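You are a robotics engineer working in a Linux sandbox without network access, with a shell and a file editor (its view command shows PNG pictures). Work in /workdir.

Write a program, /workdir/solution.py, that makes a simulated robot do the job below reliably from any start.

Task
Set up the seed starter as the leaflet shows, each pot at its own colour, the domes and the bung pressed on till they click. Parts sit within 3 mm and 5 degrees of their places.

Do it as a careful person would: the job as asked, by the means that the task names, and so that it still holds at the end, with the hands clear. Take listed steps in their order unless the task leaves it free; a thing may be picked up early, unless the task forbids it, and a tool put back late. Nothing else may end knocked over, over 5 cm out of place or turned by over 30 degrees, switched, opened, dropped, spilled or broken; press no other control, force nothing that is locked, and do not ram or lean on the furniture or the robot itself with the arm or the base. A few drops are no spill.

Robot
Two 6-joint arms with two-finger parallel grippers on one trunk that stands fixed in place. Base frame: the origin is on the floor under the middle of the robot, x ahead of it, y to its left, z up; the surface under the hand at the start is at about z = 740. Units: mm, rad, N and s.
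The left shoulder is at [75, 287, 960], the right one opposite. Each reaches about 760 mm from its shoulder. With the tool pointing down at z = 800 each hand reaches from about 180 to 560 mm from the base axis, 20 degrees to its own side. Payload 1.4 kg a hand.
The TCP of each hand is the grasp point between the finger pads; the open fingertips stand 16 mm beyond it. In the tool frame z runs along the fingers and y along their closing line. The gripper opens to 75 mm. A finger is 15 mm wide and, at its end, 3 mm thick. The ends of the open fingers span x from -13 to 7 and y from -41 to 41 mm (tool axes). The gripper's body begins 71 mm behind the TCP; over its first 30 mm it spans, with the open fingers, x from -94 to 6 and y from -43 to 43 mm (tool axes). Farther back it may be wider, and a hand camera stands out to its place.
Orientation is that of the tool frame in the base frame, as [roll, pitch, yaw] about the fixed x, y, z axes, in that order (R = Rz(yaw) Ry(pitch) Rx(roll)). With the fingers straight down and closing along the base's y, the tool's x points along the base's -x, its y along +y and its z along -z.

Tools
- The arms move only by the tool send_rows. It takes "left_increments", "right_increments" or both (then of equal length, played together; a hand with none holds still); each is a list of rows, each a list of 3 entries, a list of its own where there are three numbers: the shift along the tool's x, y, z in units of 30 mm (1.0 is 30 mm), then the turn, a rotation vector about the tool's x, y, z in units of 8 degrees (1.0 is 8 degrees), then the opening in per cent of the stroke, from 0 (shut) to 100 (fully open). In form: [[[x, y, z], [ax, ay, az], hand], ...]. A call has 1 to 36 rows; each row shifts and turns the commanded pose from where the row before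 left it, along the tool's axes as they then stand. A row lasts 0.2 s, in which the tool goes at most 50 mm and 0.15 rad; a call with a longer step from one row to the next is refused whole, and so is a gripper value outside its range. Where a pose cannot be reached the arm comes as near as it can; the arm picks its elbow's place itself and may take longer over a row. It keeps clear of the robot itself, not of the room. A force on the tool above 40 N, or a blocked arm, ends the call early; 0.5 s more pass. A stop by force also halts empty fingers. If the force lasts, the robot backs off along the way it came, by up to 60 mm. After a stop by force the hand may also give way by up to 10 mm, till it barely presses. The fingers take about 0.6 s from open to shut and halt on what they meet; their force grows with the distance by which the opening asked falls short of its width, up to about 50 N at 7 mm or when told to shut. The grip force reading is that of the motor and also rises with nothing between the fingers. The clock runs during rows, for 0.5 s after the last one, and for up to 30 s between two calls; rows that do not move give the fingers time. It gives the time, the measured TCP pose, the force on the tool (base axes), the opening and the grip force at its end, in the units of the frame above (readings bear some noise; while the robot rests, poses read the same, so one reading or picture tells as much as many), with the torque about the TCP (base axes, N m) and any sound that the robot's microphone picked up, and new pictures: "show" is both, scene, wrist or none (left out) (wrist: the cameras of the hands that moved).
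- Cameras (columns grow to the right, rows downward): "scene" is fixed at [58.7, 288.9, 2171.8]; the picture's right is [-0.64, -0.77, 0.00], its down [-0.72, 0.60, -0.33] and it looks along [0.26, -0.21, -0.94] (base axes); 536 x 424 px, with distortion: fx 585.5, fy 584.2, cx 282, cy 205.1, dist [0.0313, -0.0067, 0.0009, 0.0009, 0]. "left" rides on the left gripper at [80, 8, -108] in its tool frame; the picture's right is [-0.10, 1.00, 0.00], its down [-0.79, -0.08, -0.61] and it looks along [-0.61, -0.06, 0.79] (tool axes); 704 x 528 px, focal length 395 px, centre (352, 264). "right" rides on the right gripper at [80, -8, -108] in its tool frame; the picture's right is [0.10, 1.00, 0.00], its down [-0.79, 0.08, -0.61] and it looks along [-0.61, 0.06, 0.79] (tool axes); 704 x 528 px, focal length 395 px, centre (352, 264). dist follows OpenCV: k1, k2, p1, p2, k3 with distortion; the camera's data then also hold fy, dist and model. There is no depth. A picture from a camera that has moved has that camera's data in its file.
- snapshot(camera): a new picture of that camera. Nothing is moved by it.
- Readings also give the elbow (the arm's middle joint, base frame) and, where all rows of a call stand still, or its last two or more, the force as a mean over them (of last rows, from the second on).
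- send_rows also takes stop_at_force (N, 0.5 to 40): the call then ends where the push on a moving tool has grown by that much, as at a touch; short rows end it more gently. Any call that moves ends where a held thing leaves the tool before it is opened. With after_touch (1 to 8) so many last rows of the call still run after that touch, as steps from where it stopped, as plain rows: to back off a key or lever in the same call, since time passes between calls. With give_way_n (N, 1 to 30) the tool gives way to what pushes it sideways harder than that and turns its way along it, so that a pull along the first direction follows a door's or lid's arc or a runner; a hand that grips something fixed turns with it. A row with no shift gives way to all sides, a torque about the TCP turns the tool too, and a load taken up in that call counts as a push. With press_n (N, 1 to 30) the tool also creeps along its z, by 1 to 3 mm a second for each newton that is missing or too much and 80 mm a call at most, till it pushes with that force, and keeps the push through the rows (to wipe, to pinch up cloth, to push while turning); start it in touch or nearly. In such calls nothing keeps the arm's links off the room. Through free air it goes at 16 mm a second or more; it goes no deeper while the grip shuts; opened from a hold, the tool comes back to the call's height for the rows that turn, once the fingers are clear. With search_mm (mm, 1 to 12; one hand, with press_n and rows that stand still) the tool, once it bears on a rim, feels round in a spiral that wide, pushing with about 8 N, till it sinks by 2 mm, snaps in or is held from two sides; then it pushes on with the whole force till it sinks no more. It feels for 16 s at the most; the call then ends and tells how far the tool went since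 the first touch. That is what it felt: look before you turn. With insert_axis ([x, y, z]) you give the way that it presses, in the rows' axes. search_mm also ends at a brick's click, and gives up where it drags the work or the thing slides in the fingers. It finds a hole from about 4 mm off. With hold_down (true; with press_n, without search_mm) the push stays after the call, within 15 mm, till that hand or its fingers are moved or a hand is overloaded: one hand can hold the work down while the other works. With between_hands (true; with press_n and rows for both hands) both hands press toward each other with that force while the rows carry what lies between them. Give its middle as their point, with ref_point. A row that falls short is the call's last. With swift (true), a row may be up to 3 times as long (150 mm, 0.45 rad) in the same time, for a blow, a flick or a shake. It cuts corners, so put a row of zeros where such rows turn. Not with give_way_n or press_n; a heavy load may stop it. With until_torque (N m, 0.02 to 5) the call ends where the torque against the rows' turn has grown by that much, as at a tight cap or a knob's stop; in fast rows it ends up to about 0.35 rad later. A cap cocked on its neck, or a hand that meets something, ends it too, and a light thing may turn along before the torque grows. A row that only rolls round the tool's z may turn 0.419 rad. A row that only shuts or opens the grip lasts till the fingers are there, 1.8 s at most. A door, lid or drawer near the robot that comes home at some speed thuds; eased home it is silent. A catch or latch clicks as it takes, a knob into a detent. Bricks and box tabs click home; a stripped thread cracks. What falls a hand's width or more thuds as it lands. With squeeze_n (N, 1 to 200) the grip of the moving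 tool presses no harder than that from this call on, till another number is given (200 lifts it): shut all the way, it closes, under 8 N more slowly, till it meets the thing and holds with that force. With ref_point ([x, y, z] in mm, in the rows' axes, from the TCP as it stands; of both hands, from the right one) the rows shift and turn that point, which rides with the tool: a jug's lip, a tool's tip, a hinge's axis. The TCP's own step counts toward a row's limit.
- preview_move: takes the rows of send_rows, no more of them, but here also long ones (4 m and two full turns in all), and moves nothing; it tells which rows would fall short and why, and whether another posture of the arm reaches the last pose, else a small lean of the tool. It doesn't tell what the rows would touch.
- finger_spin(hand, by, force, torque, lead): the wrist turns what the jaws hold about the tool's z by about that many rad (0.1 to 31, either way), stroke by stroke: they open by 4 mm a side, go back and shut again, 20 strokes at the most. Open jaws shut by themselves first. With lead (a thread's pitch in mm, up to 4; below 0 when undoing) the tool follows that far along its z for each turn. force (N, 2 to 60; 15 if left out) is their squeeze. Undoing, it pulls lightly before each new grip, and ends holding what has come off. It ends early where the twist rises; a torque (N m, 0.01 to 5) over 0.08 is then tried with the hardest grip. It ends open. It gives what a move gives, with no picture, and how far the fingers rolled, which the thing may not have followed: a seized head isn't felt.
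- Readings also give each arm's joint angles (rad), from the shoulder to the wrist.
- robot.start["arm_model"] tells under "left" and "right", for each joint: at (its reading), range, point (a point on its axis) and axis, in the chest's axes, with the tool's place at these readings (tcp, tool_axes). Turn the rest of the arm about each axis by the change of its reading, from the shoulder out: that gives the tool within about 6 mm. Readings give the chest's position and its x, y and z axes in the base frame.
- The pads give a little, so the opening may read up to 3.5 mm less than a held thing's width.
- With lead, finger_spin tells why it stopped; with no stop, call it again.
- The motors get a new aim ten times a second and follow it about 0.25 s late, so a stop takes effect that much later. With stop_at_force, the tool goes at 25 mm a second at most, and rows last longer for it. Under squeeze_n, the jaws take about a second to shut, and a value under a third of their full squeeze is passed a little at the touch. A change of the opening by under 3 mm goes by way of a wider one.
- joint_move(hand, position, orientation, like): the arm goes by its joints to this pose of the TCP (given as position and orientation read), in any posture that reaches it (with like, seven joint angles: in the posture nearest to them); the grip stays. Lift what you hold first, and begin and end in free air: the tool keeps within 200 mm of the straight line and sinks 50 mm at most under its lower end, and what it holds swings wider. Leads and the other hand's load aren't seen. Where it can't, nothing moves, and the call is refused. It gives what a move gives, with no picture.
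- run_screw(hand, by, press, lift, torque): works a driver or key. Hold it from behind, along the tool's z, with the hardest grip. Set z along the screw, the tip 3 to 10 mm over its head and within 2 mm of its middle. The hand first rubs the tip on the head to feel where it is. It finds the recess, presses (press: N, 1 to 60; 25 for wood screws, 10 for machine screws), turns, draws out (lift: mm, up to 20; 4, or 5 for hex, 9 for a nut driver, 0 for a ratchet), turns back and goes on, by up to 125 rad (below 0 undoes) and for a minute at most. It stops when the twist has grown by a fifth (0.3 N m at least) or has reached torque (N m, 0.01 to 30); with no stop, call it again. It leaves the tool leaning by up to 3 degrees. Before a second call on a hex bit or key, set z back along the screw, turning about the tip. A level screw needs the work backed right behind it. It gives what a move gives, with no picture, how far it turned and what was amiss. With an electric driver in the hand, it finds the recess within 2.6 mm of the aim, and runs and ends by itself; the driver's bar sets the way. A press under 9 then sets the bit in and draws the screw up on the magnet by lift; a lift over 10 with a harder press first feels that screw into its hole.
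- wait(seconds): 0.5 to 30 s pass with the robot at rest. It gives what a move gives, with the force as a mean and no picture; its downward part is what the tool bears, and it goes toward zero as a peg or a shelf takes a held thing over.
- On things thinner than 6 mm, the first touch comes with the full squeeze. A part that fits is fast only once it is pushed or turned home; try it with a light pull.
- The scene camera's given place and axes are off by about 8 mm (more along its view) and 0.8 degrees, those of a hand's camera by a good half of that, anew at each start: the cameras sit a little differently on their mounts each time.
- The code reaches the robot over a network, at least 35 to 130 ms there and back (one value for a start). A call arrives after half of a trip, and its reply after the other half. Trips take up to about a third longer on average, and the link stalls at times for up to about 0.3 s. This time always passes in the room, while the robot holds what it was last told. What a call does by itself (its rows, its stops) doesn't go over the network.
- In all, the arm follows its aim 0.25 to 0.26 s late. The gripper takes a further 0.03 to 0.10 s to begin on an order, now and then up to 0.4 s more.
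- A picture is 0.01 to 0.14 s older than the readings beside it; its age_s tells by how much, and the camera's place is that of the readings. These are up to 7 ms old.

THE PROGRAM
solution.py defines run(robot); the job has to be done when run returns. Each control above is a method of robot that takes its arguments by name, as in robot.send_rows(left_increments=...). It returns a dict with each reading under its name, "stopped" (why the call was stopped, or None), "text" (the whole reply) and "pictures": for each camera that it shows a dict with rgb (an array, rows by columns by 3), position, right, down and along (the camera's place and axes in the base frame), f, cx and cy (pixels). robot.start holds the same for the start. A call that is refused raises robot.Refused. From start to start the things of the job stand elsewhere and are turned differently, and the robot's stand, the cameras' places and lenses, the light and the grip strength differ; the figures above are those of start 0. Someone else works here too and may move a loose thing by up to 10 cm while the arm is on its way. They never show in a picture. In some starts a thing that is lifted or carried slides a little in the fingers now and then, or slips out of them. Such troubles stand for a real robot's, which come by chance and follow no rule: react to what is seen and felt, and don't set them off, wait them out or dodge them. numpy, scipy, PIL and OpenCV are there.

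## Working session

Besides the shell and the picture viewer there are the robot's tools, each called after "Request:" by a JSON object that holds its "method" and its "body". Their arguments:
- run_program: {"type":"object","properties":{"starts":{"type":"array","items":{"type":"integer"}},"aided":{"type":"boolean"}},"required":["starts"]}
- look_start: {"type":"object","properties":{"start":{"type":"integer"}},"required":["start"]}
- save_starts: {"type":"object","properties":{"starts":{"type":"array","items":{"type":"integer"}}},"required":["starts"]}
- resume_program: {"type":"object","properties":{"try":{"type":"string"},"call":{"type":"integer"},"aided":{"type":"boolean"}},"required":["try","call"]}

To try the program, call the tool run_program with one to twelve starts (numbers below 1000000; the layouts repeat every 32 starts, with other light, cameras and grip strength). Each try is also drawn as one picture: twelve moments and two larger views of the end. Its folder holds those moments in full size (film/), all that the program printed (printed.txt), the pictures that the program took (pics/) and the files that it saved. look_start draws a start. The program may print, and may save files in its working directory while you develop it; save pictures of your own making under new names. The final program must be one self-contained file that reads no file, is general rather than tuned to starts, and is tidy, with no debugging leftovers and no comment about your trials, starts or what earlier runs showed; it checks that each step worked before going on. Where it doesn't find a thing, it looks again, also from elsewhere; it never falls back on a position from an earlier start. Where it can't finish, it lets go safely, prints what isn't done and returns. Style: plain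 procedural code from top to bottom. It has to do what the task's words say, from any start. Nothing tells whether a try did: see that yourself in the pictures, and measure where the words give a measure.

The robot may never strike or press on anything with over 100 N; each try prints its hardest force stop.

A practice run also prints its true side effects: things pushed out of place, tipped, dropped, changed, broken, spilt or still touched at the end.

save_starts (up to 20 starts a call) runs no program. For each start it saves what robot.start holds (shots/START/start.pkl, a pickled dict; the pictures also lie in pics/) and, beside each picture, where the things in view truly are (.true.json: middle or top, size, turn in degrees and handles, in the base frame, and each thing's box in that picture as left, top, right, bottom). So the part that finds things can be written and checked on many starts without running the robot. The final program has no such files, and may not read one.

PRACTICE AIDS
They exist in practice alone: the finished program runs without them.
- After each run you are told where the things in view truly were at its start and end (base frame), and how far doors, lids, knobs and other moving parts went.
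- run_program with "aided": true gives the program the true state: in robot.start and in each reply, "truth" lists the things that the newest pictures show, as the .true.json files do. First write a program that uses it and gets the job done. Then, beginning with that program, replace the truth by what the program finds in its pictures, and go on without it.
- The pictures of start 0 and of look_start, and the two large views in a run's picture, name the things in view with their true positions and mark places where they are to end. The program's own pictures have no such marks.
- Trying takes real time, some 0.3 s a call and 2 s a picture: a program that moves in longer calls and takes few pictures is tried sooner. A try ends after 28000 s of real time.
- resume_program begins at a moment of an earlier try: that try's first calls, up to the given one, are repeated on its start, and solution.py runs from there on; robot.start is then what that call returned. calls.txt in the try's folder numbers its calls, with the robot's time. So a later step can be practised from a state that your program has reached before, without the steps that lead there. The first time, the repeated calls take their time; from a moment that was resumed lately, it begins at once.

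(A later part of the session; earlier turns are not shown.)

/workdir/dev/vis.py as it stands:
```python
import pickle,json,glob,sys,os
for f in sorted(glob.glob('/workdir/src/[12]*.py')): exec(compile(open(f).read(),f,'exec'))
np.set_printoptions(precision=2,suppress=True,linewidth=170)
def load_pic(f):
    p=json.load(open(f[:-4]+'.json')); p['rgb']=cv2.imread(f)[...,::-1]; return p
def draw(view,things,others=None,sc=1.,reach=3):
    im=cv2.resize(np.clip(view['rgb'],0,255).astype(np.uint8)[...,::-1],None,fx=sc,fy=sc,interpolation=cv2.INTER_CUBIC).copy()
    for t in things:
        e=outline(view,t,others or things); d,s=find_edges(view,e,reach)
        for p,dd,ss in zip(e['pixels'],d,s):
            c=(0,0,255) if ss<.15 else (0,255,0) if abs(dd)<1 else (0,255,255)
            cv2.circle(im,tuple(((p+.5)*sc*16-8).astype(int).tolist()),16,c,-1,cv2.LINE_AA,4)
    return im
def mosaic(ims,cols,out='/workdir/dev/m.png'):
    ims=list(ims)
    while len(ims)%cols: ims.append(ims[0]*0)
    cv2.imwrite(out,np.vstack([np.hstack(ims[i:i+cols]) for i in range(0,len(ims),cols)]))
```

Request:
{"method": "run_program", "body": {"starts": [5]}}

```text
start 5: the program ran to its end; ended at 201 s after 224 calls; force stops 0; side effects: none; picture: runs/008_start5/film.png
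truly, at the start (base frame, mm): seed starter trough middle [552.0, 67.0, 768.0], turned -92.0 degrees; water level float middle [450.0, -185.0, 787.0], turned -90.0 degrees; seed starter deck middle [592.0, 369.0, 762.0], turned -90.0 degrees; purple starter pot middle [468.0, 279.0, 772.0], turned -90.0 degrees; compost block middle [535.0, -145.0, 782.0], turned -90.0 degrees; orange starter pot middle [468.0, 459.0, 772.0], turned -90.0 degrees; compost block middle [535.0, -230.0, 782.0], turned -40.0 degrees; blue starter pot middle [468.0, 369.0, 772.0], turned -90.0 degrees; compost block middle [535.0, -315.0, 782.0], turned 10.0 degrees; seedling dome middle [623.0, -145.0, 780.0], turned -90.0 degrees; seedling dome middle [623.0, -230.0, 780.0], turned -90.0 degrees; seedling dome middle [623.0, -315.0, 780.0], turned -90.0 degrees; filler bung middle [450.0, -275.0, 761.0], turned -90.0 degrees; seed dome board middle [535.0, -230.0, 747.0], turned -90.0 degrees
truly, at the end (base frame, mm): seed starter trough middle [552.0, 67.0, 768.0], turned -92.0 degrees; water level float middle [450.0, -185.0, 787.0], turned -90.0 degrees; seed starter deck middle [592.0, 369.0, 762.0], turned -90.0 degrees; purple starter pot middle [468.0, 279.0, 772.0], turned -90.0 degrees; orange starter pot middle [468.0, 459.0, 772.0], turned -90.0 degrees; compost block middle [535.0, -230.0, 782.0], turned -40.0 degrees; blue starter pot middle [468.0, 369.0, 772.0], turned -90.0 degrees; compost block middle [535.0, -315.0, 782.0], turned 10.0 degrees; seedling dome middle [623.0, -145.0, 780.0], turned -90.0 degrees; seedling dome middle [623.0, -230.0, 780.0], turned -90.0 degrees; seedling dome middle [623.0, -315.0, 780.0], turned -90.0 degrees; filler bung middle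 [450.0, -275.0, 761.0], turned -90.0 degrees; seed dome board middle [535.0, -230.0, 747.0], turned -90.0 degrees; seed starter leaflet middle [791.0, 3.0, 873.0], turned -92.0 degrees
7 -14.6   0.8] lag -2.4
  c -14.9 q-c0 [ -1.3   0.3  -6.    5.2 -13.6   0.6] lag -1.2
  c -12.8 q-c0 [ -1.3   0.3  -6.    5.2 -13.6   0.6] lag 0.9
  c -10.6 q-c0 [ -1.4   0.8  -6.8   5.6 -13.7   0.6] lag 3.1
  c -8.5 q-c0 [ -2.6  -1.   -3.3   3.9 -14.3  -0.5] lag 5.8
  c -6.4 q-c0 [-0.1 -0.2  7.5 -7.7 -9.6  0.8] lag 3.2
  c -4.2 q-c0 [-2.7  0.7  4.9 -4.9 -9.4  1.1] lag 5.2
  c -2.1 q-c0 [-1.3  0.5  4.8 -4.6 -9.7  0.6] lag 7.6
  c 0.0 q-c0 [-0.5 -1.7 -2.7  2.2 -5.2 -0.5] lag 5.2
joint 5
  c 1.5 q-c0 [-0.  -1.7 -3.1  2.6 -5.  -0.1] lag 1.6
  c 3.0 q-c0 [-1.2 -0.1 -6.6  5.4 -5.7  5.9] lag -2.9
  c 4.5 q-c0 [-1.5  0.1 -6.6  5.2 -5.8  5.7] lag -1.2
  c 6.0 q-c0 [-1.5  0.1 -6.6  5.2 -5.8  5.7] lag 0.3
  c 7.5 q-c0 [-1.5  0.1 -6.6  5.2 -5.8  5.7] lag 1.8
  c 9.0 q-c0 [-1.5  0.1 -6.6  5.2 -5.8  5.7] lag 3.3
  c 10.5 q-c0 [-1.5  0.1 -6.6  5.2 -5.8  5.7] lag 4.8
  c 12.0 q-c0 [ 0.2  0.2 -5.8  5.4 -4.5  9.8] lag 2.2
  c 13.5 q-c0 [-0.6 -1.6 -2.8  2.1 -4.8  9.1] lag 4.4
     wait [-0.6 -1.6 -2.8  2.1 -4.8  9.1]
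  c 12.0 q-c0 [-0.6 -1.6 -2.8  2.1 -4.8  9.1] lag 2.9
  c 10.5 q-c0 [-0.6 -1.6 -2.8  2.1 -4.8  9.1] lag 1.4
  c 9.0 q-c0 [-0.6 -1.6 -2.8  2.1 -4.8  9.1] lag -0.1
  c 7.5 q-c0 [-0.6 -1.6 -2.8  2.1 -4.8  9.1] lag -1.6
  c 6.0 q-c0 [-0.6 -1.6 -2.8  2.1 -4.8  9.1] lag -3.1
  c 4.5 q-c0 [-3.1 -0.9 -4.9  3.6 -3.   6.9] lag -2.4
  c 3.0 q-c0 [ -1.2   1.4 -10.5   7.9  -3.2   6.8] lag -3.8
  c 1.5 q-c0 [-0.3  1.3 -9.1  6.7 -0.7  7.6] lag -6.1
  c 0.0 q-c0 [-0.3  1.3 -8.7  6.3 -0.7  7.6] lag -7.6
  c -1.5 q-c0 [-0.3  1.3 -8.7  6.3 -0.7  7.6] lag -9.1
  c -3.0 q-c0 [ 0.5  1.7 -7.9  5.2  1.3  2.2] lag -5.2
  c -4.5 q-c0 [-1.6  1.  -7.9  4.8 -2.7 -1.4] lag -3.1
  c -6.0 q-c0 [-1.8 -1.2 -3.6  2.7 -2.8 -1.6] lag -4.4
  c -7.5 q-c0 [-1.8 -1.2 -3.2  2.3 -2.8 -1.6] lag -5.9
  c -9.0 q-c0 [-1.8 -1.2 -3.2  2.3 -2.8 -1.6] lag -7.4
  c -10.5 q-c0 [-1.8 -1.2 -3.2  2.3 -2.8 -1.6] lag -8.9
  c -12.0 q-c0 [ -3.9  -1.2  -4.4   3.5  -2.6 -10.4] lag -1.6
  c -13.5 q-c0 [-1.4 -0.1 -5.5  3.6 -0.3 -9.9] lag -3.6
  c -12.0 q-c0 [-1.3 -0.6 -4.7  3.3 -0.3 -9.9] lag -2.1
  c -10.5 q-c0 [-1.6  1.2 -9.3  7.1  0.5 -8.4] lag -2.1
  c -9.0 q-c0 [-1.1 -0.3 -5.5  3.9 -0.2 -9.7] lag 0.7
  c -7.5 q-c0 [-0.8 -0.6 -4.3  2.9 -0.1 -9.5] lag 2.0
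  c -6.0 q-c0 [-0.8 -0.6 -4.3  2.9 -0.1 -9.5] lag 3.5
  c -4.5 q-c0 [-0.8 -0.6 -4.3  2.9 -0.1 -9.5] lag 5.0
  c -3.0 q-c0 [-0.8 -0.6 -4.3  2.9 -0.1 -9.5] lag 6.5
  c -1.5 q-c0 [ 0.1  0.5 -5.3  3.9  0.8 -4.3] lag 2.8
  c 0.0 q-c0 [ 0.1  0.5 -5.3  3.9  0.8 -4.3] lag 4.3
```

```bash
cd /workdir; cat runs/008_start5/printed.txt | cut -c1-260
```

```text
joint 0
  c 1.2 q-c0 [-4.4  2.2 -7.1  3.8 -2.1 -0.3] lag 5.5
  c 2.4 q-c0 [-1.6  3.4 -9.   6.6 -1.8  0.4] lag 3.9
  c 3.5 q-c0 [-1.   2.4 -6.9  4.5 -2.  -0. ] lag 4.6
  c 4.7 q-c0 [-0.8  1.6 -6.   3.4 -2.9 -1.6] lag 5.5
  c 5.9 q-c0 [ 0.3  3.7 -8.9  5.2 -0.3 -0.6] lag 5.5
  c 7.1 q-c0 [ 1.3  2.  -7.6  4.6  0.2  0.3] lag 5.7
  c 8.2 q-c0 [ 1.6  0.8 -4.2  2.4 -0.6 -1.2] lag 6.6
  c 9.4 q-c0 [ 1.7  1.5 -5.5  3.9 -0.6 -1.1] lag 7.7
  c 10.6 q-c0 [ 4.2  4.2 -9.7  6.5 -0.4 -0.7] lag 6.4
     wait [  4.8   4.5 -10.2   6.7  -0.1  -0.1]
  c 9.4 q-c0 [ 4.9  4.  -9.3  6.3 -0.1 -0.1] lag 4.5
  c 8.2 q-c0 [ 4.5  4.  -9.7  6.7 -0.3 -0.5] lag 3.8
  c 7.1 q-c0 [ 4.5  4.  -9.7  6.7 -0.3 -0.5] lag 2.6
  c 5.9 q-c0 [ 2.5  3.8 -9.4  6.5 -3.3 -2.2] lag 3.4
  c 4.7 q-c0 [ 4.1  2.1 -7.4  4.3 -0.4 -0.8] lag 0.6
  c 3.5 q-c0 [ 2.3  4.3 -9.5  6.2 -0.4 -0.6] lag 1.2
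  c 2.4 q-c0 [ 1.9  4.3 -9.9  6.6 -0.6 -1. ] lag 0.5
  c 1.2 q-c0 [-0.5  3.4 -9.1  6.6 -2.8 -1.3] lag 1.7
  c 0.0 q-c0 [-0.2  0.2 -4.   1.9  0.5  0.7] lag 0.2
  c -1.2 q-c0 [-0.6  1.7 -5.   3.3 -0.8 -1.4] lag -0.5
  c -2.4 q-c0 [-1.6  3.6 -9.4  6.7 -2.8 -1.4] lag -0.8
  c -3.5 q-c0 [-0.7  3.4 -8.8  6.3 -0.3 -0.6] lag -2.9
  c -4.7 q-c0 [-0.7  1.6 -6.5  3.9 -0.3  1.1] lag -4.0
  c -5.9 q-c0 [-2.   2.1 -6.   3.9 -2.  -0. ] lag -3.8
  c -7.1 q-c0 [-2.2  1.8 -5.6  3.7 -2.1 -0.2] lag -4.8
  c -8.2 q-c0 [-3.9  2.2 -7.5  5.2 -2.   0.1] lag -4.3
  c -9.4 q-c0 [-4.1  2.  -6.3  4.2 -2.  -0.1] lag -5.3
  c -10.6 q-c0 [-4.6  2.2 -6.3  4.  -1.3  1.2] lag -5.9
  c -9.4 q-c0 [-4.6  2.2 -7.1  4.8 -1.3  1.2] lag -4.8
  c -8.2 q-c0 [-4.6  2.2 -6.3  4.  -1.3  1.2] lag -3.6
  c -7.1 q-c0 [-4.4  2.  -6.3  4.2 -1.2  1.4] lag -2.7
  c -5.9 q-c0 [-4.4  2.  -6.3  4.2 -1.2  1.4] lag -1.5
  c -4.7 q-c0 [-3.8  1.8 -5.1  3.3 -1.9  0.2] lag -0.9
  c -3.5 q-c0 [-3.3  1.3 -4.2  2.9 -1.6  0.6] lag -0.2
  c -2.4 q-c0 [-3.3  1.3 -4.2  2.9 -1.6  0.6] lag 0.9
  c -1.2 q-c0 [-0.2  2.4 -6.6  4.1 -2.1 -0.2] lag -0.9
  c 0.0 q-c0 [-2.3  2.1 -6.   3.9 -1.2  1.5] lag 2.3
joint 1
  c 4.0 q-c0 [ 0.4  2.8 -1.2  0.3 -1.9  0.4] lag 1.2
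  c 8.0 q-c0 [-4.2  2.8  7.3 -6.2 -2.2 -0.1] lag 5.2
  c 12.0 q-c0 [-1.1  3.4 -1.6  3.2  0.3  0.9] lag 8.6
  c 16.0 q-c0 [ 0.5  7.2 -0.2  4.  -2.1  0.6] lag 8.8
  c 20.0 q-c0 [-0.2  8.6 -2.8  5.  -2.4 -0. ] lag 11.4
  c 24.0 q-c0 [-2.2  6.9  2.7  1.3 -2.4  0. ] lag 17.1
  c 28.0 q-c0 [-1.5  6.6  5.8 -3.5 -2.   0.6] lag 21.4
  c 32.0 q-c0 [-1.3 17.6  1.3  1.  -1.8  1.8] lag 14.4
  c 36.0 q-c0 [-0.8 14.3  7.9 -6.2  0.1  1.3] lag 21.7
     wait [-1.5 17.1  4.  -3.1 -0.3  0.7]
  c 32.0 q-c0 [-1.4 16.8  4.  -2.9 -1.2 -0.9] lag 15.2
  c 28.0 q-c0 [-0.9 16.3  2.6 -0.9 -1.  -0.5] lag 11.7
  c 24.0 q-c0 [ -1.   18.9 -12.5   9.6  -1.   -0.6] lag 5.1
  c 20.0 q-c0 [ 0.7 16.4 -9.2  5.9  2.4  1.7] lag 3.6
  c 16.0 q-c0 [-1.7 17.9 -0.8 -1.1 -0.3  0.5] lag -1.9
  c 12.0 q-c0 [-1.9 17.6 -1.1 -0.5 -0.4  0.4] lag -5.6
  c 8.0 q-c0 [-1.1 18.  -8.9  6.9 -0.1  1.1] lag -10.0
  c 4.0 q-c0 [-2.8 16.9 -6.3  0.4  0.3  1.3] lag -12.9
  c 0.0 q-c0 [ 0.4 14.4 -1.8 -0.6  0.3  1.4] lag -14.4
  c -4.0 q-c0 [-4.1 13.1 -6.2  1.  -2.3  0.1] lag -17.1
  c -8.0 q-c0 [-2.5 13.2 -5.5  0.3 -2.5 -0.3] lag -21.2
  c -12.0 q-c0 [-0.8 10.4 -4.  -0.4 -0.6 -0.6] lag -22.4
  c -16.0 q-c0 [-1.2  8.5 -1.3 -0.2  0.2  0.9] lag -24.5
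  c -20.0 q-c0 [-2.4  5.1  0.9 -2.   0.7  1.5] lag -25.1
  c -24.0 q-c0 [-2.   0.7 -8.6  4.9 -1.9 -0.1] lag -24.7
  c -28.0 q-c0 [-1.7 -2.2 -6.8  4.   0.3  0.2] lag -25.8
  c -32.0 q-c0 [ 0.2 -4.4 -8.3  4.8  0.9  0.9] lag -27.6
  c -36.0 q-c0 [-0.7 -4.7 -7.4  6.1  1.3  1.9] lag -31.3
  c -32.0 q-c0 [-0.2 -4.6 -7.8  6.5  1.6  2.3] lag -27.4
  c -28.0 q-c0 [-0.6 -5.2 -7.8  5.   1.4  2. ] lag -22.8
  c -24.0 q-c0 [-1.9 -9.6  3.1  3.4 -1.8  0.1] lag -14.4
  c -20.0 q-c0 [-0.6 -8.  -1.3  6.3  0.8  1.2] lag -12.0
  c -16.0 q-c0 [-2.3 -7.2 -1.1  5.2 -2.1 -0.3] lag -8.8
  c -12.0 q-c0 [-0.6 -9.3  2.5  1.9  0.9  1.2] lag -2.7
  c -8.0 q-c0 [ -0.4  -8.8 -10.9  11.7  -1.    1.2] lag 0.8
  c -4.0 q-c0 [-1.4 -9.  -7.2  6.2 -0.4  0.3] lag 5.0
  c 0.0 q-c0 [-1.5 -7.3  1.1 -0.9 -0.5  0.3] lag 7.3
joint 2
  c 2.5 q-c0 [-0.3 -5.7 -4.8  8.5  0.9  1.4] lag 7.3
  c 5.0 q-c0 [-0.6 -5.5 -4.   7.5  0.8  1.2] lag 9.0
  c 7.5 q-c0 [-1.2 -4.3  4.   4.4  0.8  1.7] lag 3.5
  c 10.0 q-c0 [-1.4 -4.4  9.5  1.9  0.1  0.6] lag 0.5
  c 12.5 q-c0 [ 0.2 -5.7 22.8 -3.1  0.1  1.2] lag -10.3
  c 15.0 q-c0 [-0.5 -4.2 17.3 -0.1 -0.6 -0.2] lag -2.3
  c 17.5 q-c0 [-0.9 -4.4 18.1 -0.6  0.1  1.2] lag -0.6
  c 20.0 q-c0 [-0.  -3.5 28.2 -5.7 -0.6  0.3] lag -8.2
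  c 22.5 q-c0 [-1.  -4.4 28.8 -6.4 -1.  -0.6] lag -6.3
     wait [-1.2 -4.6 29.6 -7.  -1.1 -0.8]
  c 20.0 q-c0 [-0.7 -5.  30.7 -7.7 -0.9 -0.3] lag -10.7
  c 17.5 q-c0 [-1.2 -5.1 25.8 -4.8 -0.1  1. ] lag -8.3
  c 15.0 q-c0 [ 0.7 -4.  14.   1.   0.5  1.7] lag 1.0
  c 12.5 q-c0 [-0.7 -5.7 15.9 -1.2  0.3  1.3] lag -3.4
  c 10.0 q-c0 [-2.  -5.  14.7 -0.7 -0.3  0.2] lag -4.7
  c 7.5 q-c0 [-0.6 -3.6 -0.6  6.2  1.1  2.1] lag 8.1
  c 5.0 q-c0 [-1.2 -4.6  4.3 -2.7  0.5  0.6] lag 0.7
  c 2.5 q-c0 [-1.5 -3.1  2.6 -0.5  0.3  0.4] lag -0.1
  c 0.0 q-c0 [-2.2 -5.2  6.1 -4.  -2.  -0.3] lag -6.1
  c -2.5 q-c0 [-2.5 -5.   3.7 -3.7 -2.1 -0.5] lag -6.2
  c -5.0 q-c0 [-1.9 -3.7 -5.8 -0.5 -0.1  0.8] lag 0.8
  c -7.5 q-c0 [ -1.5  -5.3 -10.5  -1.2  -1.3   0.1] lag 3.0
  c -10.0 q-c0 [ -1.9  -3.3 -13.9   2.2  -1.5  -0.2] lag 3.9
  c -12.5 q-c0 [ -2.4  -4.5 -17.1   4.6  -1.7  -0.6] lag 4.6
  c -15.0 q-c0 [ -3.3  -5.6 -14.1   0.7  -1.1   0.3] lag -0.9
  c -17.5 q-c0 [ -1.9  -5.8 -13.3   0.1  -1.4  -0.2] lag -4.2
  c -20.0 q-c0 [ -2.3  -5.1 -16.3   2.3  -1.5  -0.5] lag -3.7
  c -22.5 q-c0 [ -1.5  -4.5 -27.4   3.9   0.1  -0.1] lag 4.9
  c -20.0 q-c0 [ -1.8  -4.2 -27.4   3.7  -0.   -0.3] lag 7.4
  c -17.5 q-c0 [ -0.9  -4.2 -26.7   2.9   0.4   0.5] lag 9.2
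  c -15.0 q-c0 [ -1.5  -2.1 -23.3   3.3  -1.1   0.1] lag 8.3
  c -12.5 q-c0 [ -1.7  -1.8 -24.5   4.3  -1.2  -0.1] lag 12.0
  c -10.0 q-c0 [ -1.6  -2.1 -19.6   2.6  -0.2   0. ] lag 9.6
  c -7.5 q-c0 [ -2.6  -3.6 -11.4   0.9  -1.9  -0.7] lag 3.9
  c -5.0 q-c0 [ -1.8  -3.  -12.8   1.8  -1.5  -0. ] lag 7.8
  c -2.5 q-c0 [ -1.6  -1.5 -11.7   3.1  -1.5   0.2] lag 9.2
  c 0.0 q-c0 [ -2.   -1.8 -10.7   7.5  -1.8  -0.1] lag 10.7
joint 3
  c 2.8 q-c0 [-1.4 -3.6 -7.   3.5 -1.5  0.4] lag -0.7
  c 5.5 q-c0 [-1.9 -3.6 -7.3  3.9 -1.7 -0. ] lag 1.6
  c 8.2 q-c0 [ -1.3  -0.7 -12.5   9.2  -1.5   0.6] lag -0.9
  c 11.0 q-c0 [-1.  -3.2 -2.2  6.4 -0.1  1.7] lag 4.6
  c 13.7 q-c0 [-0.7 -3.5 -2.5 12.   0.4  1.2] lag 1.8
  c 16.5 q-c0 [-0.9 -1.2 -5.5 14.7  0.3  1.1] lag 1.8
  c 19.2 q-c0 [-0.5 -1.  -5.1 17.2  0.4  1.5] lag 2.1
  c 22.0 q-c0 [-1.1 -2.4  1.5 14.9 -0.   1. ] lag 7.1
  c 24.7 q-c0 [-3.1 -2.8 -0.5 26.2 -1.2 -0.5] lag -1.5
     wait [-1.5 -2.6 -2.7 26.2 -0.4  0.8]
  c 22.0 q-c0 [-1.1 -1.1 -6.1 28.1 -1.1 -0.6] lag -6.1
  c 19.2 q-c0 [-0.8 -1.3 -5.3 27.5 -1.  -0.3] lag -8.3
  c 16.5 q-c0 [-2.4 -4.4 -7.  20.4 -0.4 -0.2] lag -3.9
  c 13.7 q-c0 [-1.1 -2.2 -2.9 17.1 -0.9 -0.8] lag -3.4
  c 11.0 q-c0 [-1.4 -1.  -5.4 19.4 -0.1  0.7] lag -8.4
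  c 8.2 q-c0 [-1.5 -0.5 -6.3 19.8 -0.2  0.7] lag -11.5
  c 5.5 q-c0 [-1.2 -1.2  3.4 -0.3  0.3  0.8] lag 5.8
  c 2.8 q-c0 [-1.6  0.1  2.5  1.4  0.1  0.4] lag 1.4
  c 0.0 q-c0 [ 0.6 -1.7  0.6  0.2  0.8  1.4] lag -0.2
  c -2.8 q-c0 [-1.6 -0.5 -4.1  1.5 -1.7  0.3] lag -4.3
  c -5.5 q-c0 [-1.6 -0.5 -4.5  1.9 -1.7  0.3] lag -7.4
  c -8.2 q-c0 [ -0.2  -1.4 -10.3  -5.4  -1.6  -0.5] lag -2.9
  c -11.0 q-c0 [-1.4 -0.6 -9.1 -4.3 -0.3  0.2] lag -6.7
  c -13.7 q-c0 [-1.6 -0.9 -7.9 -5.3 -0.4  0.1] lag -8.5
  c -16.5 q-c0 [-2.2 -1.9 -6.4 -6.7 -1.6 -0.4] lag -9.8
  c -19.2 q-c0 [ -0.9  -2.7 -13.   -5.3  -0.8   0.6] lag -13.9
  c -22.0 q-c0 [ -2.   -3.1 -11.2  -6.8  -1.4  -0.4] lag -15.2
  c -24.7 q-c0 [ -0.1  -1.  -18.6  -4.4  -0.3   1.2] lag -20.3
  c -22.0 q-c0 [ -1.2  -0.2 -15.   -8.9  -0.9   0.3] lag -13.1
  c -19.2 q-c0 [ -1.2  -0.2 -14.1  -9.7  -0.9   0.3] lag -9.5
  c -16.5 q-c0 [ -0.1  -0.8  -4.1 -16.1   0.6   1.3] lag -0.4
  c -13.7 q-c0 [ -2.8  -1.4   2.1 -14.7   1.    0.8] lag 1.0
  c -11.0 q-c0 [ -0.7   0.7  -1.5 -13.2   1.1   0.9] lag 2.2
  c -8.2 q-c0 [ -0.7   0.7  -1.1 -13.6   1.1   0.9] lag 5.3
  c -5.5 q-c0 [-3.  -0.2 -7.4  0.6  0.7  0.7] lag -6.1
  c -2.8 q-c0 [-0.6  1.7 -7.4  0.7  0.8  1.1] lag -3.4
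  c 0.0 q-c0 [-0.6  1.7 -7.   0.3  0.8  1.1] lag -0.3
joint 4
  c 2.1 q-c0 [-1.5  0.4  0.4 -1.8  1.2  2.1] lag 0.9
  c 4.2 q-c0 [-1.7  0.4 -1.1 -0.2  0.2  0.2] lag 4.1
  c 6.4 q-c0 [-1.7  0.4 -1.1 -0.2  0.2  0.2] lag 6.2
  c 8.5 q-c0 [-1.8  0.6 -1.2 -0.2  8.3  1.9] lag 0.2
  c 10.6 q-c0 [-1.4  0.8 -2.   0.4  7.5  0.5] lag 3.1
  c 12.8 q-c0 [-1.5  1.3 -2.8  0.7  7.5  0.5] lag 5.3
  c 14.9 q-c0 [-3.6 -0.4 -0.8 -1.5 11.5  2.1] lag 3.4
  c 17.0 q-c0 [-2.1 -1.8  3.3 -4.1 12.2 -0.1] lag 4.8
  c 19.1 q-c0 [-2.8 -0.3  0.8 -2.1 11.8 -0.8] lag 7.3
     wait [-2.9 -1.1  1.7 -3.2 11.8 -0.8]
  c 17.0 q-c0 [-2.6 -0.6  0.4 -2.4 12.  -0.5] lag 5.0
  c 14.9 q-c0 [-2.6 -0.6  0.4 -2.4 12.  -0.5] lag 2.9
  c 12.8 q-c0 [-1.4 -0.8 -0.1 -1.7 12.6  0.5] lag 0.2
  c 10.6 q-c0 [-1.4 -0.8  0.7 -2.5 12.6  0.5] lag -1.9
  c 8.5 q-c0 [-0.6 -1.3  2.  -3.3 12.  -0.5] lag -3.5
  c 6.4 q-c0 [-2.9  1.5 -6.   6.9  9.7  1. ] lag -3.3
  c 4.2 q-c0 [-1.6  0.5 -5.6  5.5 10.4  0.3] lag -6.1
  c 2.1 q-c0 [-1.5  0.7 -6.1  5.7 10.4  0.5] lag -8.3
  c 0.0 q-c0 [-2.3 -0.1 -5.5  5.6  1.9 -0.3] lag -1.9
  c -2.1 q-c0 [-1.8 -0.  -5.5  5.6  2.1  0.1] lag -4.2
  c -4.2 q-c0 [-1.4 -0.  -5.6  5.6  2.3  0.5] lag -6.5
  c -6.4 q-c0 [ 0.2 -1.2 -3.1  4.3  2.1  0.2] lag -8.5
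  c -8.5 q-c0 [ 0.1 -0.7 -4.8  5.5  2.1  0.1] lag -10.6
  c -10.6 q-c0 [-1.9 -0.5 -5.8  6.1 -6.9  0.1] lag -3.7
  c -12.8 q-c0 [ 0.3  1.6 -9.   8.2 -6.9  0.2] lag -5.8
  c -14.9 q-c0 [-0.2  1.6 -8.6  7.8 -7.1 -0.2] lag -7.8
  c -17.0 q-c0 [ 0.3  1.1 -7.3  7.  -6.9  0.3] lag -10.1
  c -19.1 q-c0 [ -1.    0.6  -6.4   6.3 -14.5   0.9] lag -4.6
  c -17.0 q-c0 [ -1.1   1.1  -7.2   6.7 -14.6   0.8] lag -2.4
  c -14.9 q-c0 [ -1.3   0.3  -6.    5.2 -13.6   0.6] lag -1.2
  c -12.8 q-c0 [ -1.3   0.3  -6.    5.2 -13.6   0.6] lag 0.9
  c -10.6 q-c0 [ -1.4   0.8  -6.8   5.6 -13.7   0.6] lag 3.1
  c -8.5 q-c0 [ -2.6  -1.   -3.3   3.9 -14.3  -0.5] lag 5.8
  c -6.4 q-c0 [-0.1 -0.2  7.5 -7.7 -9.6  0.8] lag 3.2
  c -4.2 q-c0 [-2.7  0.7  4.9 -4.9 -9.4  1.1] lag 5.2
  c -2.1 q-c0 [-1.3  0.5  4.8 -4.6 -9.7  0.6] lag 7.6
  c 0.0 q-c0 [-0.5 -1.7 -2.7  2.2 -5.2 -0.5] lag 5.2
joint 5
  c 1.5 q-c0 [-0.  -1.7 -3.1  2.6 -5.  -0.1] lag 1.6
  c 3.0 q-c0 [-1.2 -0.1 -6.6  5.4 -5.7  5.9] lag -2.9
  c 4.5 q-c0 [-1.5  0.1 -6.6  5.2 -5.8  5.7] lag -1.2
  c 6.0 q-c0 [-1.5  0.1 -6.6  5.2 -5.8  5.7] lag 0.3
  c 7.5 q-c0 [-1.5  0.1 -6.6  5.2 -5.8  5.7] lag 1.8
  c 9.0 q-c0 [-1.5  0.1 -6.6  5.2 -5.8  5.7] lag 3.3
  c 10.5 q-c0 [-1.5  0.1 -6.6  5.2 -5.8  5.7] lag 4.8
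  c 12.0 q-c0 [ 0.2  0.2 -5.8  5.4 -4.5  9.8] lag 2.2
  c 13.5 q-c0 [-0.6 -1.6 -2.8  2.1 -4.8  9.1] lag 4.4
     wait [-0.6 -1.6 -2.8  2.1 -4.8  9.1]
  c 12.0 q-c0 [-0.6 -1.6 -2.8  2.1 -4.8  9.1] lag 2.9
  c 10.5 q-c0 [-0.6 -1.6 -2.8  2.1 -4.8  9.1] lag 1.4
  c 9.0 q-c0 [-0.6 -1.6 -2.8  2.1 -4.8  9.1] lag -0.1
  c 7.5 q-c0 [-0.6 -1.6 -2.8  2.1 -4.8  9.1] lag -1.6
  c 6.0 q-c0 [-0.6 -1.6 -2.8  2.1 -4.8  9.1] lag -3.1
  c 4.5 q-c0 [-3.1 -0.9 -4.9  3.6 -3.   6.9] lag -2.4
  c 3.0 q-c0 [ -1.2   1.4 -10.5   7.9  -3.2   6.8] lag -3.8
  c 1.5 q-c0 [-0.3  1.3 -9.1  6.7 -0.7  7.6] lag -6.1
  c 0.0 q-c0 [-0.3  1.3 -8.7  6.3 -0.7  7.6] lag -7.6
  c -1.5 q-c0 [-0.3  1.3 -8.7  6.3 -0.7  7.6] lag -9.1
  c -3.0 q-c0 [ 0.5  1.7 -7.9  5.2  1.3  2.2] lag -5.2
  c -4.5 q-c0 [-1.6  1.  -7.9  4.8 -2.7 -1.4] lag -3.1
  c -6.0 q-c0 [-1.8 -1.2 -3.6  2.7 -2.8 -1.6] lag -4.4
  c -7.5 q-c0 [-1.8 -1.2 -3.2  2.3 -2.8 -1.6] lag -5.9
  c -9.0 q-c0 [-1.8 -1.2 -3.2  2.3 -2.8 -1.6] lag -7.4
  c -10.5 q-c0 [-1.8 -1.2 -3.2  2.3 -2.8 -1.6] lag -8.9
  c -12.0 q-c0 [ -3.9  -1.2  -4.4   3.5  -2.6 -10.4] lag -1.6
  c -13.5 q-c0 [-1.4 -0.1 -5.5  3.6 -0.3 -9.9] lag -3.6
  c -12.0 q-c0 [-1.3 -0.6 -4.7  3.3 -0.3 -9.9] lag -2.1
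  c -10.5 q-c0 [-1.6  1.2 -9.3  7.1  0.5 -8.4] lag -2.1
  c -9.0 q-c0 [-1.1 -0.3 -5.5  3.9 -0.2 -9.7] lag 0.7
  c -7.5 q-c0 [-0.8 -0.6 -4.3  2.9 -0.1 -9.5] lag 2.0
  c -6.0 q-c0 [-0.8 -0.6 -4.3  2.9 -0.1 -9.5] lag 3.5
  c -4.5 q-c0 [-0.8 -0.6 -4.3  2.9 -0.1 -9.5] lag 5.0
  c -3.0 q-c0 [-0.8 -0.6 -4.3  2.9 -0.1 -9.5] lag 6.5
  c -1.5 q-c0 [ 0.1  0.5 -5.3  3.9  0.8 -4.3] lag 2.8
  c 0.0 q-c0 [ 0.1  0.5 -5.3  3.9  0.8 -4.3] lag 4.3
```

```bash
cd /workdir; cat > dev/a1.py <<'EOF'
exec(open('/workdir/dev/vis.py').read())
L=pickle.load(open('runs/008_start5/log.pkl','rb'))
for i,(n,k,r) in enumerate(L[:115]):
    print(i,r['right_position'],r['right_orientation'],r['right_joint angles'],r['right_elbow'])
print(L[5][2]['text'])
EOF
python3 dev/a1.py | cut -c1-170
```

```text
0 [541.6, -49.9, 909.2] [3.138, 0.51, -2.696] [0.48, 0.812, 0.0, 1.004, 0.815, 1.585, 0.031] [247.8, -202.1, 1141.9]
1 [542.6, -50.6, 910.0] [3.136, 0.509, -2.698] [0.478, 0.813, 0.0, 0.997, 0.82, 1.583, 0.031] [248.1, -202.2, 1141.0]
2 [543.1, -51.4, 910.1] [3.136, 0.511, -2.7] [0.476, 0.813, 0.0, 0.998, 0.82, 1.583, 0.031] [248.0, -202.9, 1141.1]
3 [542.2, -50.2, 909.9] [3.136, 0.509, -2.698] [0.48, 0.813, 0.0, 0.998, 0.82, 1.583, 0.031] [248.0, -201.9, 1141.0]
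4 [542.1, -49.9, 909.9] [3.136, 0.51, -2.697] [0.48, 0.813, 0.0, 0.998, 0.82, 1.585, 0.031] [248.0, -201.9, 1141.0]
5 [542.1, -49.7, 910.1] [3.136, 0.511, -2.695] [0.48, 0.813, 0.0, 0.997, 0.82, 1.583, 0.03] [248.0, -201.9, 1141.0]
6 [542.1, -49.4, 909.8] [3.138, 0.51, -2.695] [0.48, 0.815, 0.0, 0.997, 0.82, 1.583, 0.03] [248.0, -201.9, 1141.0]
7 [541.8, -49.0, 910.3] [3.138, 0.511, -2.695] [0.482, 0.813, 0.0, 0.997, 0.82, 1.583, 0.03] [248.0, -201.9, 1141.0]
8 [541.5, -48.9, 910.0] [3.138, 0.511, -2.693] [0.482, 0.813, 0.0, 0.997, 0.82, 1.583, 0.03] [248.0, -201.9, 1141.0]
9 [541.4, -48.9, 909.9] [3.138, 0.51, -2.693] [0.482, 0.813, 0.0, 0.997, 0.82, 1.583, 0.03] [248.0, -201.9, 1141.0]
10 [541.0, -47.6, 909.7] [3.138, 0.509, -2.691] [0.485, 0.815, 0.0, 0.998, 0.82, 1.583, 0.03] [248.0, -201.0, 1140.9]
11 [540.9, -47.3, 909.7] [3.138, 0.509, -2.691] [0.485, 0.813, 0.0, 0.998, 0.82, 1.583, 0.03] [248.0, -201.0, 1140.9]
12 [540.8, -47.3, 909.7] [3.138, 0.509, -2.691] [0.485, 0.815, 0.0, 0.998, 0.82, 1.583, 0.03] [248.0, -201.0, 1140.9]
13 [540.9, -47.5, 909.8] [3.138, 0.509, -2.691] [0.485, 0.813, 0.0, 0.998, 0.82, 1.583, 0.03] [248.0, -201.0, 1140.9]
14 [540.9, -47.5, 909.8] [3.138, 0.509, -2.691] [0.485, 0.813, 0.0, 0.998, 0.82, 1.583, 0.03] [248.0, -201.0, 1140.9]
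15 [541.2, -48.1, 909.8] [3.136, 0.509, -2.691] [0.483, 0.813, 0.0, 0.997, 0.82, 1.583, 0.03] [248.0, -201.0, 1140.9]
16 [541.1, -47.6, 910.2] [3.138, 0.511, -2.691] [0.485, 0.813, 0.0, 0.997, 0.82, 1.585, 0.03] [247.0, -201.0, 1141.0]
17 [541.5, -48.5, 909.6] [3.138, 0.509, -2.693] [0.483, 0.813, 0.0, 0.998, 0.82, 1.583, 0.03] [248.0, -202.0, 1141.2]
18 [541.6, -48.7, 909.7] [3.138, 0.509, -2.693] [0.482, 0.813, 0.0, 0.998, 0.82, 1.583, 0.03] [248.0, -202.0, 1141.2]
19 [541.9, -49.6, 909.9] [3.136, 0.509, -2.695] [0.48, 0.813, 0.0, 0.998, 0.82, 1.583, 0.03] [248.0, -202.0, 1141.2]
20 [542.1, -49.8, 910.3] [3.138, 0.512, -2.697] [0.48, 0.813, 0.0, 0.997, 0.82, 1.583, 0.03] [248.0, -202.0, 1141.2]
21 [542.0, -50.0, 909.7] [3.138, 0.51, -2.695] [0.48, 0.815, 0.0, 0.997, 0.82, 1.583, 0.03] [248.0, -202.0, 1141.2]
22 [542.2, -50.1, 909.9] [3.136, 0.509, -2.696] [0.48, 0.813, 0.0, 0.998, 0.82, 1.583, 0.03] [248.0, -202.0, 1141.2]
23 [542.1, -50.0, 909.8] [3.138, 0.509, -2.696] [0.48, 0.815, 0.0, 0.998, 0.82, 1.583, 0.03] [248.0, -202.0, 1141.2]
24 [542.2, -49.9, 910.2] [3.137, 0.511, -2.698] [0.48, 0.813, 0.0, 0.998, 0.82, 1.585, 0.031] [248.0, -202.0, 1141.2]
25 [542.3, -50.4, 909.8] [3.136, 0.51, -2.698] [0.478, 0.815, 0.0, 0.998, 0.82, 1.583, 0.031] [248.0, -202.0, 1141.2]
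26 [542.3, -50.5, 909.8] [3.136, 0.51, -2.698] [0.478, 0.815, 0.0, 0.998, 0.82, 1.583, 0.031] [248.0, -202.0, 1141.2]
27 [542.8, -51.3, 910.1] [3.136, 0.51, -2.7] [0.478, 0.813, 0.0, 0.998, 0.82, 1.583, 0.031] [247.8, -202.8, 1141.0]
28 [542.8, -51.4, 909.9] [3.136, 0.51, -2.7] [0.476, 0.815, 0.0, 0.997, 0.82, 1.583, 0.031] [247.8, -202.8, 1141.0]
29 [543.0, -51.7, 909.8] [3.136, 0.51, -2.702] [0.476, 0.815, 0.0, 0.998, 0.82, 1.583, 0.031] [247.8, -202.8, 1141.0]
30 [543.0, -51.7, 910.0] [3.136, 0.51, -2.702] [0.476, 0.813, 0.0, 0.998, 0.82, 1.583, 0.031] [247.8, -202.8, 1141.0]
31 [543.0, -51.7, 909.8] [3.136, 0.51, -2.702] [0.476, 0.815, 0.0, 0.998, 0.82, 1.583, 0.031] [247.8, -202.8, 1141.0]
32 [542.9, -51.6, 909.9] [3.136, 0.51, -2.702] [0.476, 0.815, 0.0, 0.998, 0.82, 1.583, 0.031] [247.8, -202.8, 1141.0]
33 [542.9, -51.6, 909.9] [3.136, 0.51, -2.702] [0.476, 0.815, 0.0, 0.998, 0.82, 1.583, 0.031] [247.8, -202.8, 1141.0]
34 [542.7, -51.3, 909.7] [3.136, 0.51, -2.7] [0.476, 0.815, 0.0, 0.998, 0.82, 1.585, 0.031] [247.8, -202.8, 1141.0]
35 [542.5, -51.1, 909.7] [3.136, 0.51, -2.7] [0.478, 0.815, 0.0, 0.998, 0.82, 1.583, 0.031] [247.8, -202.8, 1141.0]
36 [542.5, -51.1, 909.7] [3.136, 0.51, -2.7] [0.478, 0.815, 0.0, 0.998, 0.82, 1.583, 0.031] [247.8, -202.8, 1141.0]
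37 [541.9, -49.5, 909.8] [3.136, 0.51, -2.696] [0.48, 0.815, 0.0, 0.998, 0.82, 1.585, 0.031] [248.0, -201.9, 1140.9]
38 [542.4, -50.6, 909.8] [3.136, 0.51, -2.7] [0.478, 0.815, 0.0, 0.998, 0.82, 1.583, 0.031] [248.0, -201.9, 1140.9]
39 [541.4, -49.4, 908.1] [3.136, 0.508, -2.696] [0.482, 0.815, 0.0, 1.002, 0.817, 1.583, 0.031] [248.0, -201.9, 1140.9]
40 [542.1, -51.8, 905.8] [3.136, 0.506, -2.7] [0.476, 0.815, 0.0, 1.011, 0.81, 1.583, 0.031] [249.0, -202.9, 1141.0]
41 [541.4, -50.7, 907.7] [3.138, 0.505, -2.698] [0.48, 0.817, 0.0, 1.0, 0.82, 1.583, 0.031] [249.0, -202.1, 1141.0]
42 [540.2, -49.9, 905.2] [3.136, 0.499, -2.696] [0.48, 0.819, 0.0, 1.005, 0.82, 1.583, 0.031] [249.1, -201.7, 1139.9]
43 [540.6, -50.1, 905.2] [3.136, 0.499, -2.696] [0.48, 0.819, 0.0, 1.004, 0.819, 1.583, 0.031] [249.1, -201.7, 1139.9]
44 [540.8, -51.2, 904.6] [3.136, 0.499, -2.698] [0.478, 0.819, 0.0, 1.007, 0.817, 1.583, 0.031] [249.1, -201.7, 1139.9]
45 [541.0, -50.7, 904.1] [3.136, 0.501, -2.698] [0.48, 0.819, 0.0, 1.009, 0.813, 1.583, 0.031] [249.1, -201.7, 1139.9]
46 [540.4, -50.9, 899.5] [3.136, 0.49, -2.699] [0.48, 0.827, 0.0, 1.009, 0.813, 1.583, 0.031] [250.0, -200.9, 1139.0]
47 [540.7, -50.8, 899.6] [3.138, 0.494, -2.698] [0.48, 0.827, 0.0, 1.011, 0.812, 1.583, 0.031] [250.0, -200.9, 1139.0]
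48 [540.9, -51.1, 899.2] [3.138, 0.492, -2.698] [0.48, 0.827, 0.0, 1.011, 0.812, 1.583, 0.031] [250.0, -200.9, 1139.0]
49 [540.8, -51.0, 899.3] [3.138, 0.492, -2.696] [0.48, 0.827, 0.0, 1.011, 0.812, 1.583, 0.031] [250.0, -200.9, 1139.0]
50 [540.6, -50.8, 899.9] [3.138, 0.492, -2.696] [0.48, 0.829, 0.0, 1.005, 0.815, 1.585, 0.031] [250.0, -201.0, 1138.0]
51 [541.5, -50.4, 902.7] [3.138, 0.494, -2.696] [0.48, 0.829, 0.0, 0.995, 0.824, 1.585, 0.031] [250.0, -201.0, 1138.0]
52 [541.5, -49.9, 903.2] [3.14, 0.497, -2.697] [0.482, 0.829, 0.0, 0.995, 0.822, 1.585, 0.031] [250.0, -201.0, 1138.0]
53 [541.5, -50.9, 900.2] [3.138, 0.494, -2.698] [0.48, 0.829, 0.0, 1.005, 0.813, 1.585, 0.031] [250.0, -201.0, 1138.0]
54 [541.5, -51.0, 900.4] [3.138, 0.494, -2.698] [0.48, 0.829, 0.0, 1.005, 0.813, 1.585, 0.031] [250.0, -201.0, 1138.0]
55 [541.4, -50.6, 902.2] [3.138, 0.494, -2.698] [0.48, 0.829, 0.0, 0.998, 0.82, 1.585, 0.031] [250.0, -201.0, 1139.0]
56 [542.7, -51.0, 902.4] [3.138, 0.499, -2.7] [0.478, 0.829, 0.0, 0.998, 0.815, 1.585, 0.031] [251.0, -201.2, 1137.8]
57 [541.3, -49.8, 902.3] [3.138, 0.498, -2.697] [0.48, 0.827, 0.0, 1.0, 0.817, 1.585, 0.031] [250.1, -200.9, 1139.0]
58 [542.9, -51.3, 904.3] [3.136, 0.502, -2.7] [0.476, 0.826, 0.0, 0.995, 0.819, 1.583, 0.031] [249.8, -202.0, 1139.0]
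59 [542.5, -50.5, 904.1] [3.136, 0.502, -2.698] [0.478, 0.827, 0.0, 0.995, 0.819, 1.583, 0.031] [249.9, -201.0, 1139.1]
60 [542.2, -50.0, 905.1] [3.138, 0.504, -2.696] [0.48, 0.82, 0.0, 1.004, 0.813, 1.585, 0.031] [249.1, -202.2, 1139.8]
61 [541.8, -50.5, 905.2] [3.138, 0.503, -2.698] [0.48, 0.82, 0.0, 1.004, 0.815, 1.585, 0.031] [249.1, -202.2, 1139.8]
62 [542.2, -51.1, 906.4] [3.138, 0.506, -2.7] [0.478, 0.819, 0.0, 1.002, 0.817, 1.585, 0.031] [249.1, -202.2, 1139.8]
63 [542.7, -50.2, 911.3] [3.136, 0.513, -2.698] [0.478, 0.812, 0.0, 0.998, 0.819, 1.583, 0.031] [248.0, -203.1, 1142.0]
64 [542.7, -50.4, 912.3] [3.138, 0.515, -2.698] [0.478, 0.81, 0.0, 0.998, 0.819, 1.585, 0.031] [247.2, -203.0, 1142.1]
65 [542.5, -49.4, 913.9] [3.138, 0.518, -2.697] [0.48, 0.806, 0.0, 0.997, 0.819, 1.585, 0.031] [246.9, -203.0, 1142.8]
66 [542.3, -50.1, 913.6] [3.138, 0.516, -2.699] [0.48, 0.806, 0.0, 0.997, 0.822, 1.585, 0.031] [246.9, -203.0, 1142.8]
67 [542.2, -49.9, 913.7] [3.138, 0.516, -2.699] [0.48, 0.806, 0.0, 0.997, 0.82, 1.585, 0.031] [246.9, -203.0, 1142.8]
68 [542.6, -49.9, 914.1] [3.138, 0.518, -2.699] [0.48, 0.806, 0.0, 0.997, 0.82, 1.585, 0.031] [246.9, -203.0, 1142.8]
69 [541.0, -51.0, 912.9] [3.136, 0.513, -2.698] [0.48, 0.803, 0.0, 1.005, 0.82, 1.583, 0.031] [246.0, -203.1, 1142.8]
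70 [541.1, -50.6, 913.3] [3.138, 0.513, -2.698] [0.48, 0.803, 0.0, 1.005, 0.819, 1.585, 0.031] [246.0, -203.1, 1142.8]
71 [541.5, -51.0, 912.9] [3.136, 0.513, -2.698] [0.478, 0.803, 0.0, 1.007, 0.819, 1.585, 0.031] [246.0, -203.1, 1142.8]
72 [541.3, -50.5, 913.1] [3.138, 0.515, -2.698] [0.48, 0.803, 0.0, 1.007, 0.819, 1.585, 0.031] [246.0, -203.1, 1142.8]
73 [541.8, -49.8, 916.5] [3.136, 0.518, -2.698] [0.48, 0.803, 0.0, 0.993, 0.827, 1.585, 0.031] [246.0, -203.1, 1142.8]
74 [542.5, -50.2, 915.8] [3.137, 0.52, -2.698] [0.48, 0.805, 0.0, 0.997, 0.822, 1.585, 0.031] [246.0, -203.1, 1142.8]
75 [542.2, -50.4, 912.7] [3.137, 0.517, -2.698] [0.48, 0.805, 0.0, 1.005, 0.815, 1.585, 0.031] [247.0, -202.9, 1143.1]
76 [541.2, -50.4, 913.1] [3.138, 0.512, -2.698] [0.48, 0.806, 0.0, 0.998, 0.826, 1.585, 0.031] [247.0, -202.9, 1143.1]
77 [541.3, -50.5, 912.8] [3.138, 0.512, -2.698] [0.48, 0.806, 0.0, 1.0, 0.824, 1.585, 0.031] [247.0, -202.9, 1143.1]
78 [540.4, -51.3, 909.8] [3.138, 0.506, -2.699] [0.48, 0.806, 0.0, 1.009, 0.82, 1.585, 0.031] [247.0, -202.9, 1143.1]
79 [539.8, -51.7, 908.2] [3.138, 0.503, -2.698] [0.478, 0.806, 0.0, 1.014, 0.817, 1.585, 0.031] [247.0, -202.9, 1143.1]
80 [537.7, -51.8, 904.9] [3.138, 0.496, -2.697] [0.482, 0.808, 0.0, 1.025, 0.815, 1.585, 0.031] [246.9, -202.1, 1141.8]
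81 [538.3, -51.8, 905.7] [3.138, 0.497, -2.696] [0.48, 0.806, 0.0, 1.023, 0.815, 1.585, 0.031] [246.9, -203.1, 1143.0]
82 [538.4, -52.1, 905.6] [3.138, 0.497, -2.698] [0.48, 0.808, 0.0, 1.023, 0.815, 1.585, 0.031] [246.9, -203.1, 1143.0]
83 [537.0, -52.2, 902.2] [3.138, 0.491, -2.696] [0.48, 0.808, 0.0, 1.033, 0.81, 1.585, 0.031] [247.0, -202.1, 1141.9]
84 [537.3, -52.6, 902.5] [3.138, 0.492, -2.696] [0.48, 0.808, 0.0, 1.033, 0.81, 1.585, 0.031] [247.1, -202.9, 1143.0]
85 [537.3, -52.7, 902.4] [3.138, 0.492, -2.696] [0.48, 0.808, 0.0, 1.033, 0.81, 1.585, 0.031] [246.8, -203.0, 1142.0]
86 [537.1, -52.5, 902.3] [3.138, 0.492, -2.696] [0.48, 0.808, 0.0, 1.033, 0.81, 1.585, 0.031] [246.8, -203.0, 1142.0]
87 [537.7, -52.6, 903.7] [3.138, 0.494, -2.698] [0.48, 0.808, 0.0, 1.028, 0.812, 1.585, 0.031] [246.8, -203.0, 1142.0]
88 [538.5, -51.1, 906.6] [3.138, 0.499, -2.697] [0.482, 0.808, 0.0, 1.019, 0.817, 1.585, 0.031] [247.1, -201.9, 1142.0]
89 [539.0, -51.7, 907.0] [3.138, 0.501, -2.698] [0.48, 0.806, 0.0, 1.019, 0.815, 1.585, 0.031] [246.9, -203.0, 1143.0]
90 [539.4, -52.2, 907.0] [3.138, 0.501, -2.698] [0.478, 0.808, 0.0, 1.018, 0.817, 1.583, 0.031] [247.0, -203.2, 1141.9]
91 [540.8, -50.8, 910.8] [3.138, 0.508, -2.699] [0.48, 0.808, 0.0, 1.005, 0.82, 1.585, 0.031] [247.0, -203.2, 1141.9]
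92 [541.8, -50.6, 910.4] [3.138, 0.513, -2.698] [0.48, 0.806, 0.0, 1.009, 0.813, 1.585, 0.031] [246.9, -203.1, 1143.2]
93 [541.7, -50.8, 910.0] [3.138, 0.511, -2.698] [0.48, 0.808, 0.0, 1.011, 0.813, 1.585, 0.031] [246.9, -203.1, 1143.2]
94 [541.8, -50.8, 910.2] [3.136, 0.513, -2.698] [0.478, 0.808, 0.0, 1.009, 0.813, 1.585, 0.031] [246.9, -203.1, 1143.2]
95 [542.3, -50.7, 910.9] [3.136, 0.515, -2.698] [0.478, 0.806, 0.0, 1.007, 0.813, 1.585, 0.031] [246.9, -203.1, 1143.2]
96 [543.5, -50.0, 913.1] [3.137, 0.52, -2.699] [0.478, 0.808, 0.0, 1.0, 0.815, 1.585, 0.031] [246.9, -203.1, 1143.2]
97 [544.5, -49.1, 915.6] [3.136, 0.527, -2.698] [0.48, 0.806, 0.0, 0.993, 0.817, 1.585, 0.031] [246.9, -203.1, 1143.2]
98 [544.5, -49.3, 915.4] [3.136, 0.525, -2.698] [0.48, 0.808, 0.0, 0.993, 0.817, 1.585, 0.031] [246.9, -203.1, 1143.2]
99 [544.8, -49.4, 916.9] [3.136, 0.527, -2.698] [0.478, 0.806, 0.0, 0.988, 0.819, 1.585, 0.031] [246.9, -203.1, 1143.2]
100 [545.3, -49.8, 916.8] [3.136, 0.529, -2.7] [0.478, 0.808, 0.0, 0.988, 0.819, 1.583, 0.031] [246.9, -203.1, 1143.2]
101 [544.9, -49.1, 916.7] [3.136, 0.529, -2.698] [0.48, 0.808, 0.0, 0.988, 0.819, 1.585, 0.031] [246.9, -203.1, 1143.2]
102 [545.1, -49.2, 917.1] [3.136, 0.529, -2.698] [0.478, 0.806, 0.0, 0.988, 0.819, 1.585, 0.031] [246.9, -203.1, 1143.2]
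103 [546.9, -48.1, 920.4] [3.137, 0.538, -2.698] [0.48, 0.808, 0.0, 0.976, 0.82, 1.583, 0.031] [247.0, -202.8, 1141.9]
104 [547.0, -48.2, 920.3] [3.137, 0.538, -2.698] [0.478, 0.808, 0.0, 0.976, 0.82, 1.585, 0.031] [247.0, -202.8, 1141.9]
105 [546.8, -47.8, 920.1] [3.137, 0.538, -2.698] [0.48, 0.808, 0.0, 0.976, 0.82, 1.585, 0.031] [247.0, -202.8, 1141.9]
106 [546.0, -48.3, 917.8] [3.136, 0.532, -2.698] [0.48, 0.808, 0.0, 0.983, 0.817, 1.583, 0.031] [247.0, -202.8, 1141.9]
107 [546.1, -48.4, 918.0] [3.136, 0.532, -2.698] [0.478, 0.808, 0.0, 0.983, 0.817, 1.583, 0.031] [247.0, -202.8, 1141.9]
108 [545.5, -48.8, 916.6] [3.137, 0.529, -2.698] [0.478, 0.808, 0.0, 0.986, 0.817, 1.583, 0.031] [247.0, -202.8, 1141.9]
109 [544.4, -49.7, 914.8] [3.136, 0.524, -2.698] [0.478, 0.808, 0.0, 0.991, 0.817, 1.585, 0.031] [247.0, -202.8, 1141.9]
110 [544.3, -49.3, 914.9] [3.136, 0.524, -2.698] [0.48, 0.808, 0.0, 0.991, 0.817, 1.585, 0.031] [247.0, -202.8, 1141.9]
111 [543.7, -49.5, 913.6] [3.136, 0.52, -2.698] [0.48, 0.81, 0.0, 0.995, 0.817, 1.585, 0.031] [247.0, -202.8, 1141.9]
112 [542.7, -50.2, 913.1] [3.136, 0.515, -2.698] [0.48, 0.81, 0.0, 0.995, 0.822, 1.585, 0.031] [247.0, -202.8, 1141.9]
113 [542.7, -49.9, 913.1] [3.136, 0.517, -2.698] [0.48, 0.81, 0.0, 0.995, 0.822, 1.585, 0.031] [247.0, -202.8, 1141.9]
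114 [542.8, -50.1, 913.2] [3.136, 0.517, -2.698] [0.48, 0.81, 0.0, 0.995, 0.822, 1.585, 0.031] [247.0, -202.8, 1141.9]
time_s: 9.0
left_position: [259.0, 85.6, 995.3]
left_orientation: [-3.121, 0.005, 3.138]
left_force: [-0.6, -0.5, -0.4]
left_wrist_torque: [-0.04, 0.0, 0.01]
left_opening: 74.9
left_grip_force: 0.1
left_joint angles: [0.717, 0.183, 0.0, 1.562, 1.377, 1.559, 0.714]
left_elbow: [111.0, 255.1, 1219.9]
right_position: [542.1, -49.7, 910.1]
right_orientation: [3.136, 0.511, -2.695]
right_force: [1.3, 0.6, 2.0]
right_wrist_torque: [0.02, 0.04, 0.0]
right_opening: 74.9
right_grip_force: 0.2
right_joint angles: [0.48, 0.813, 0.0, 0.997, 0.82, 1.583, 0.03]
right_elbow: [248.0, -201.9, 1141.0]
right joints allow a turn about the tool's z of: [2.094, -2.094]
chest position: [-0.1, -0.1, 960.0]
chest axes: [[1.0, 0.0, 0.0], [0.0, 1.0, 0.0], [0.0, 0.0, 1.0]]
```

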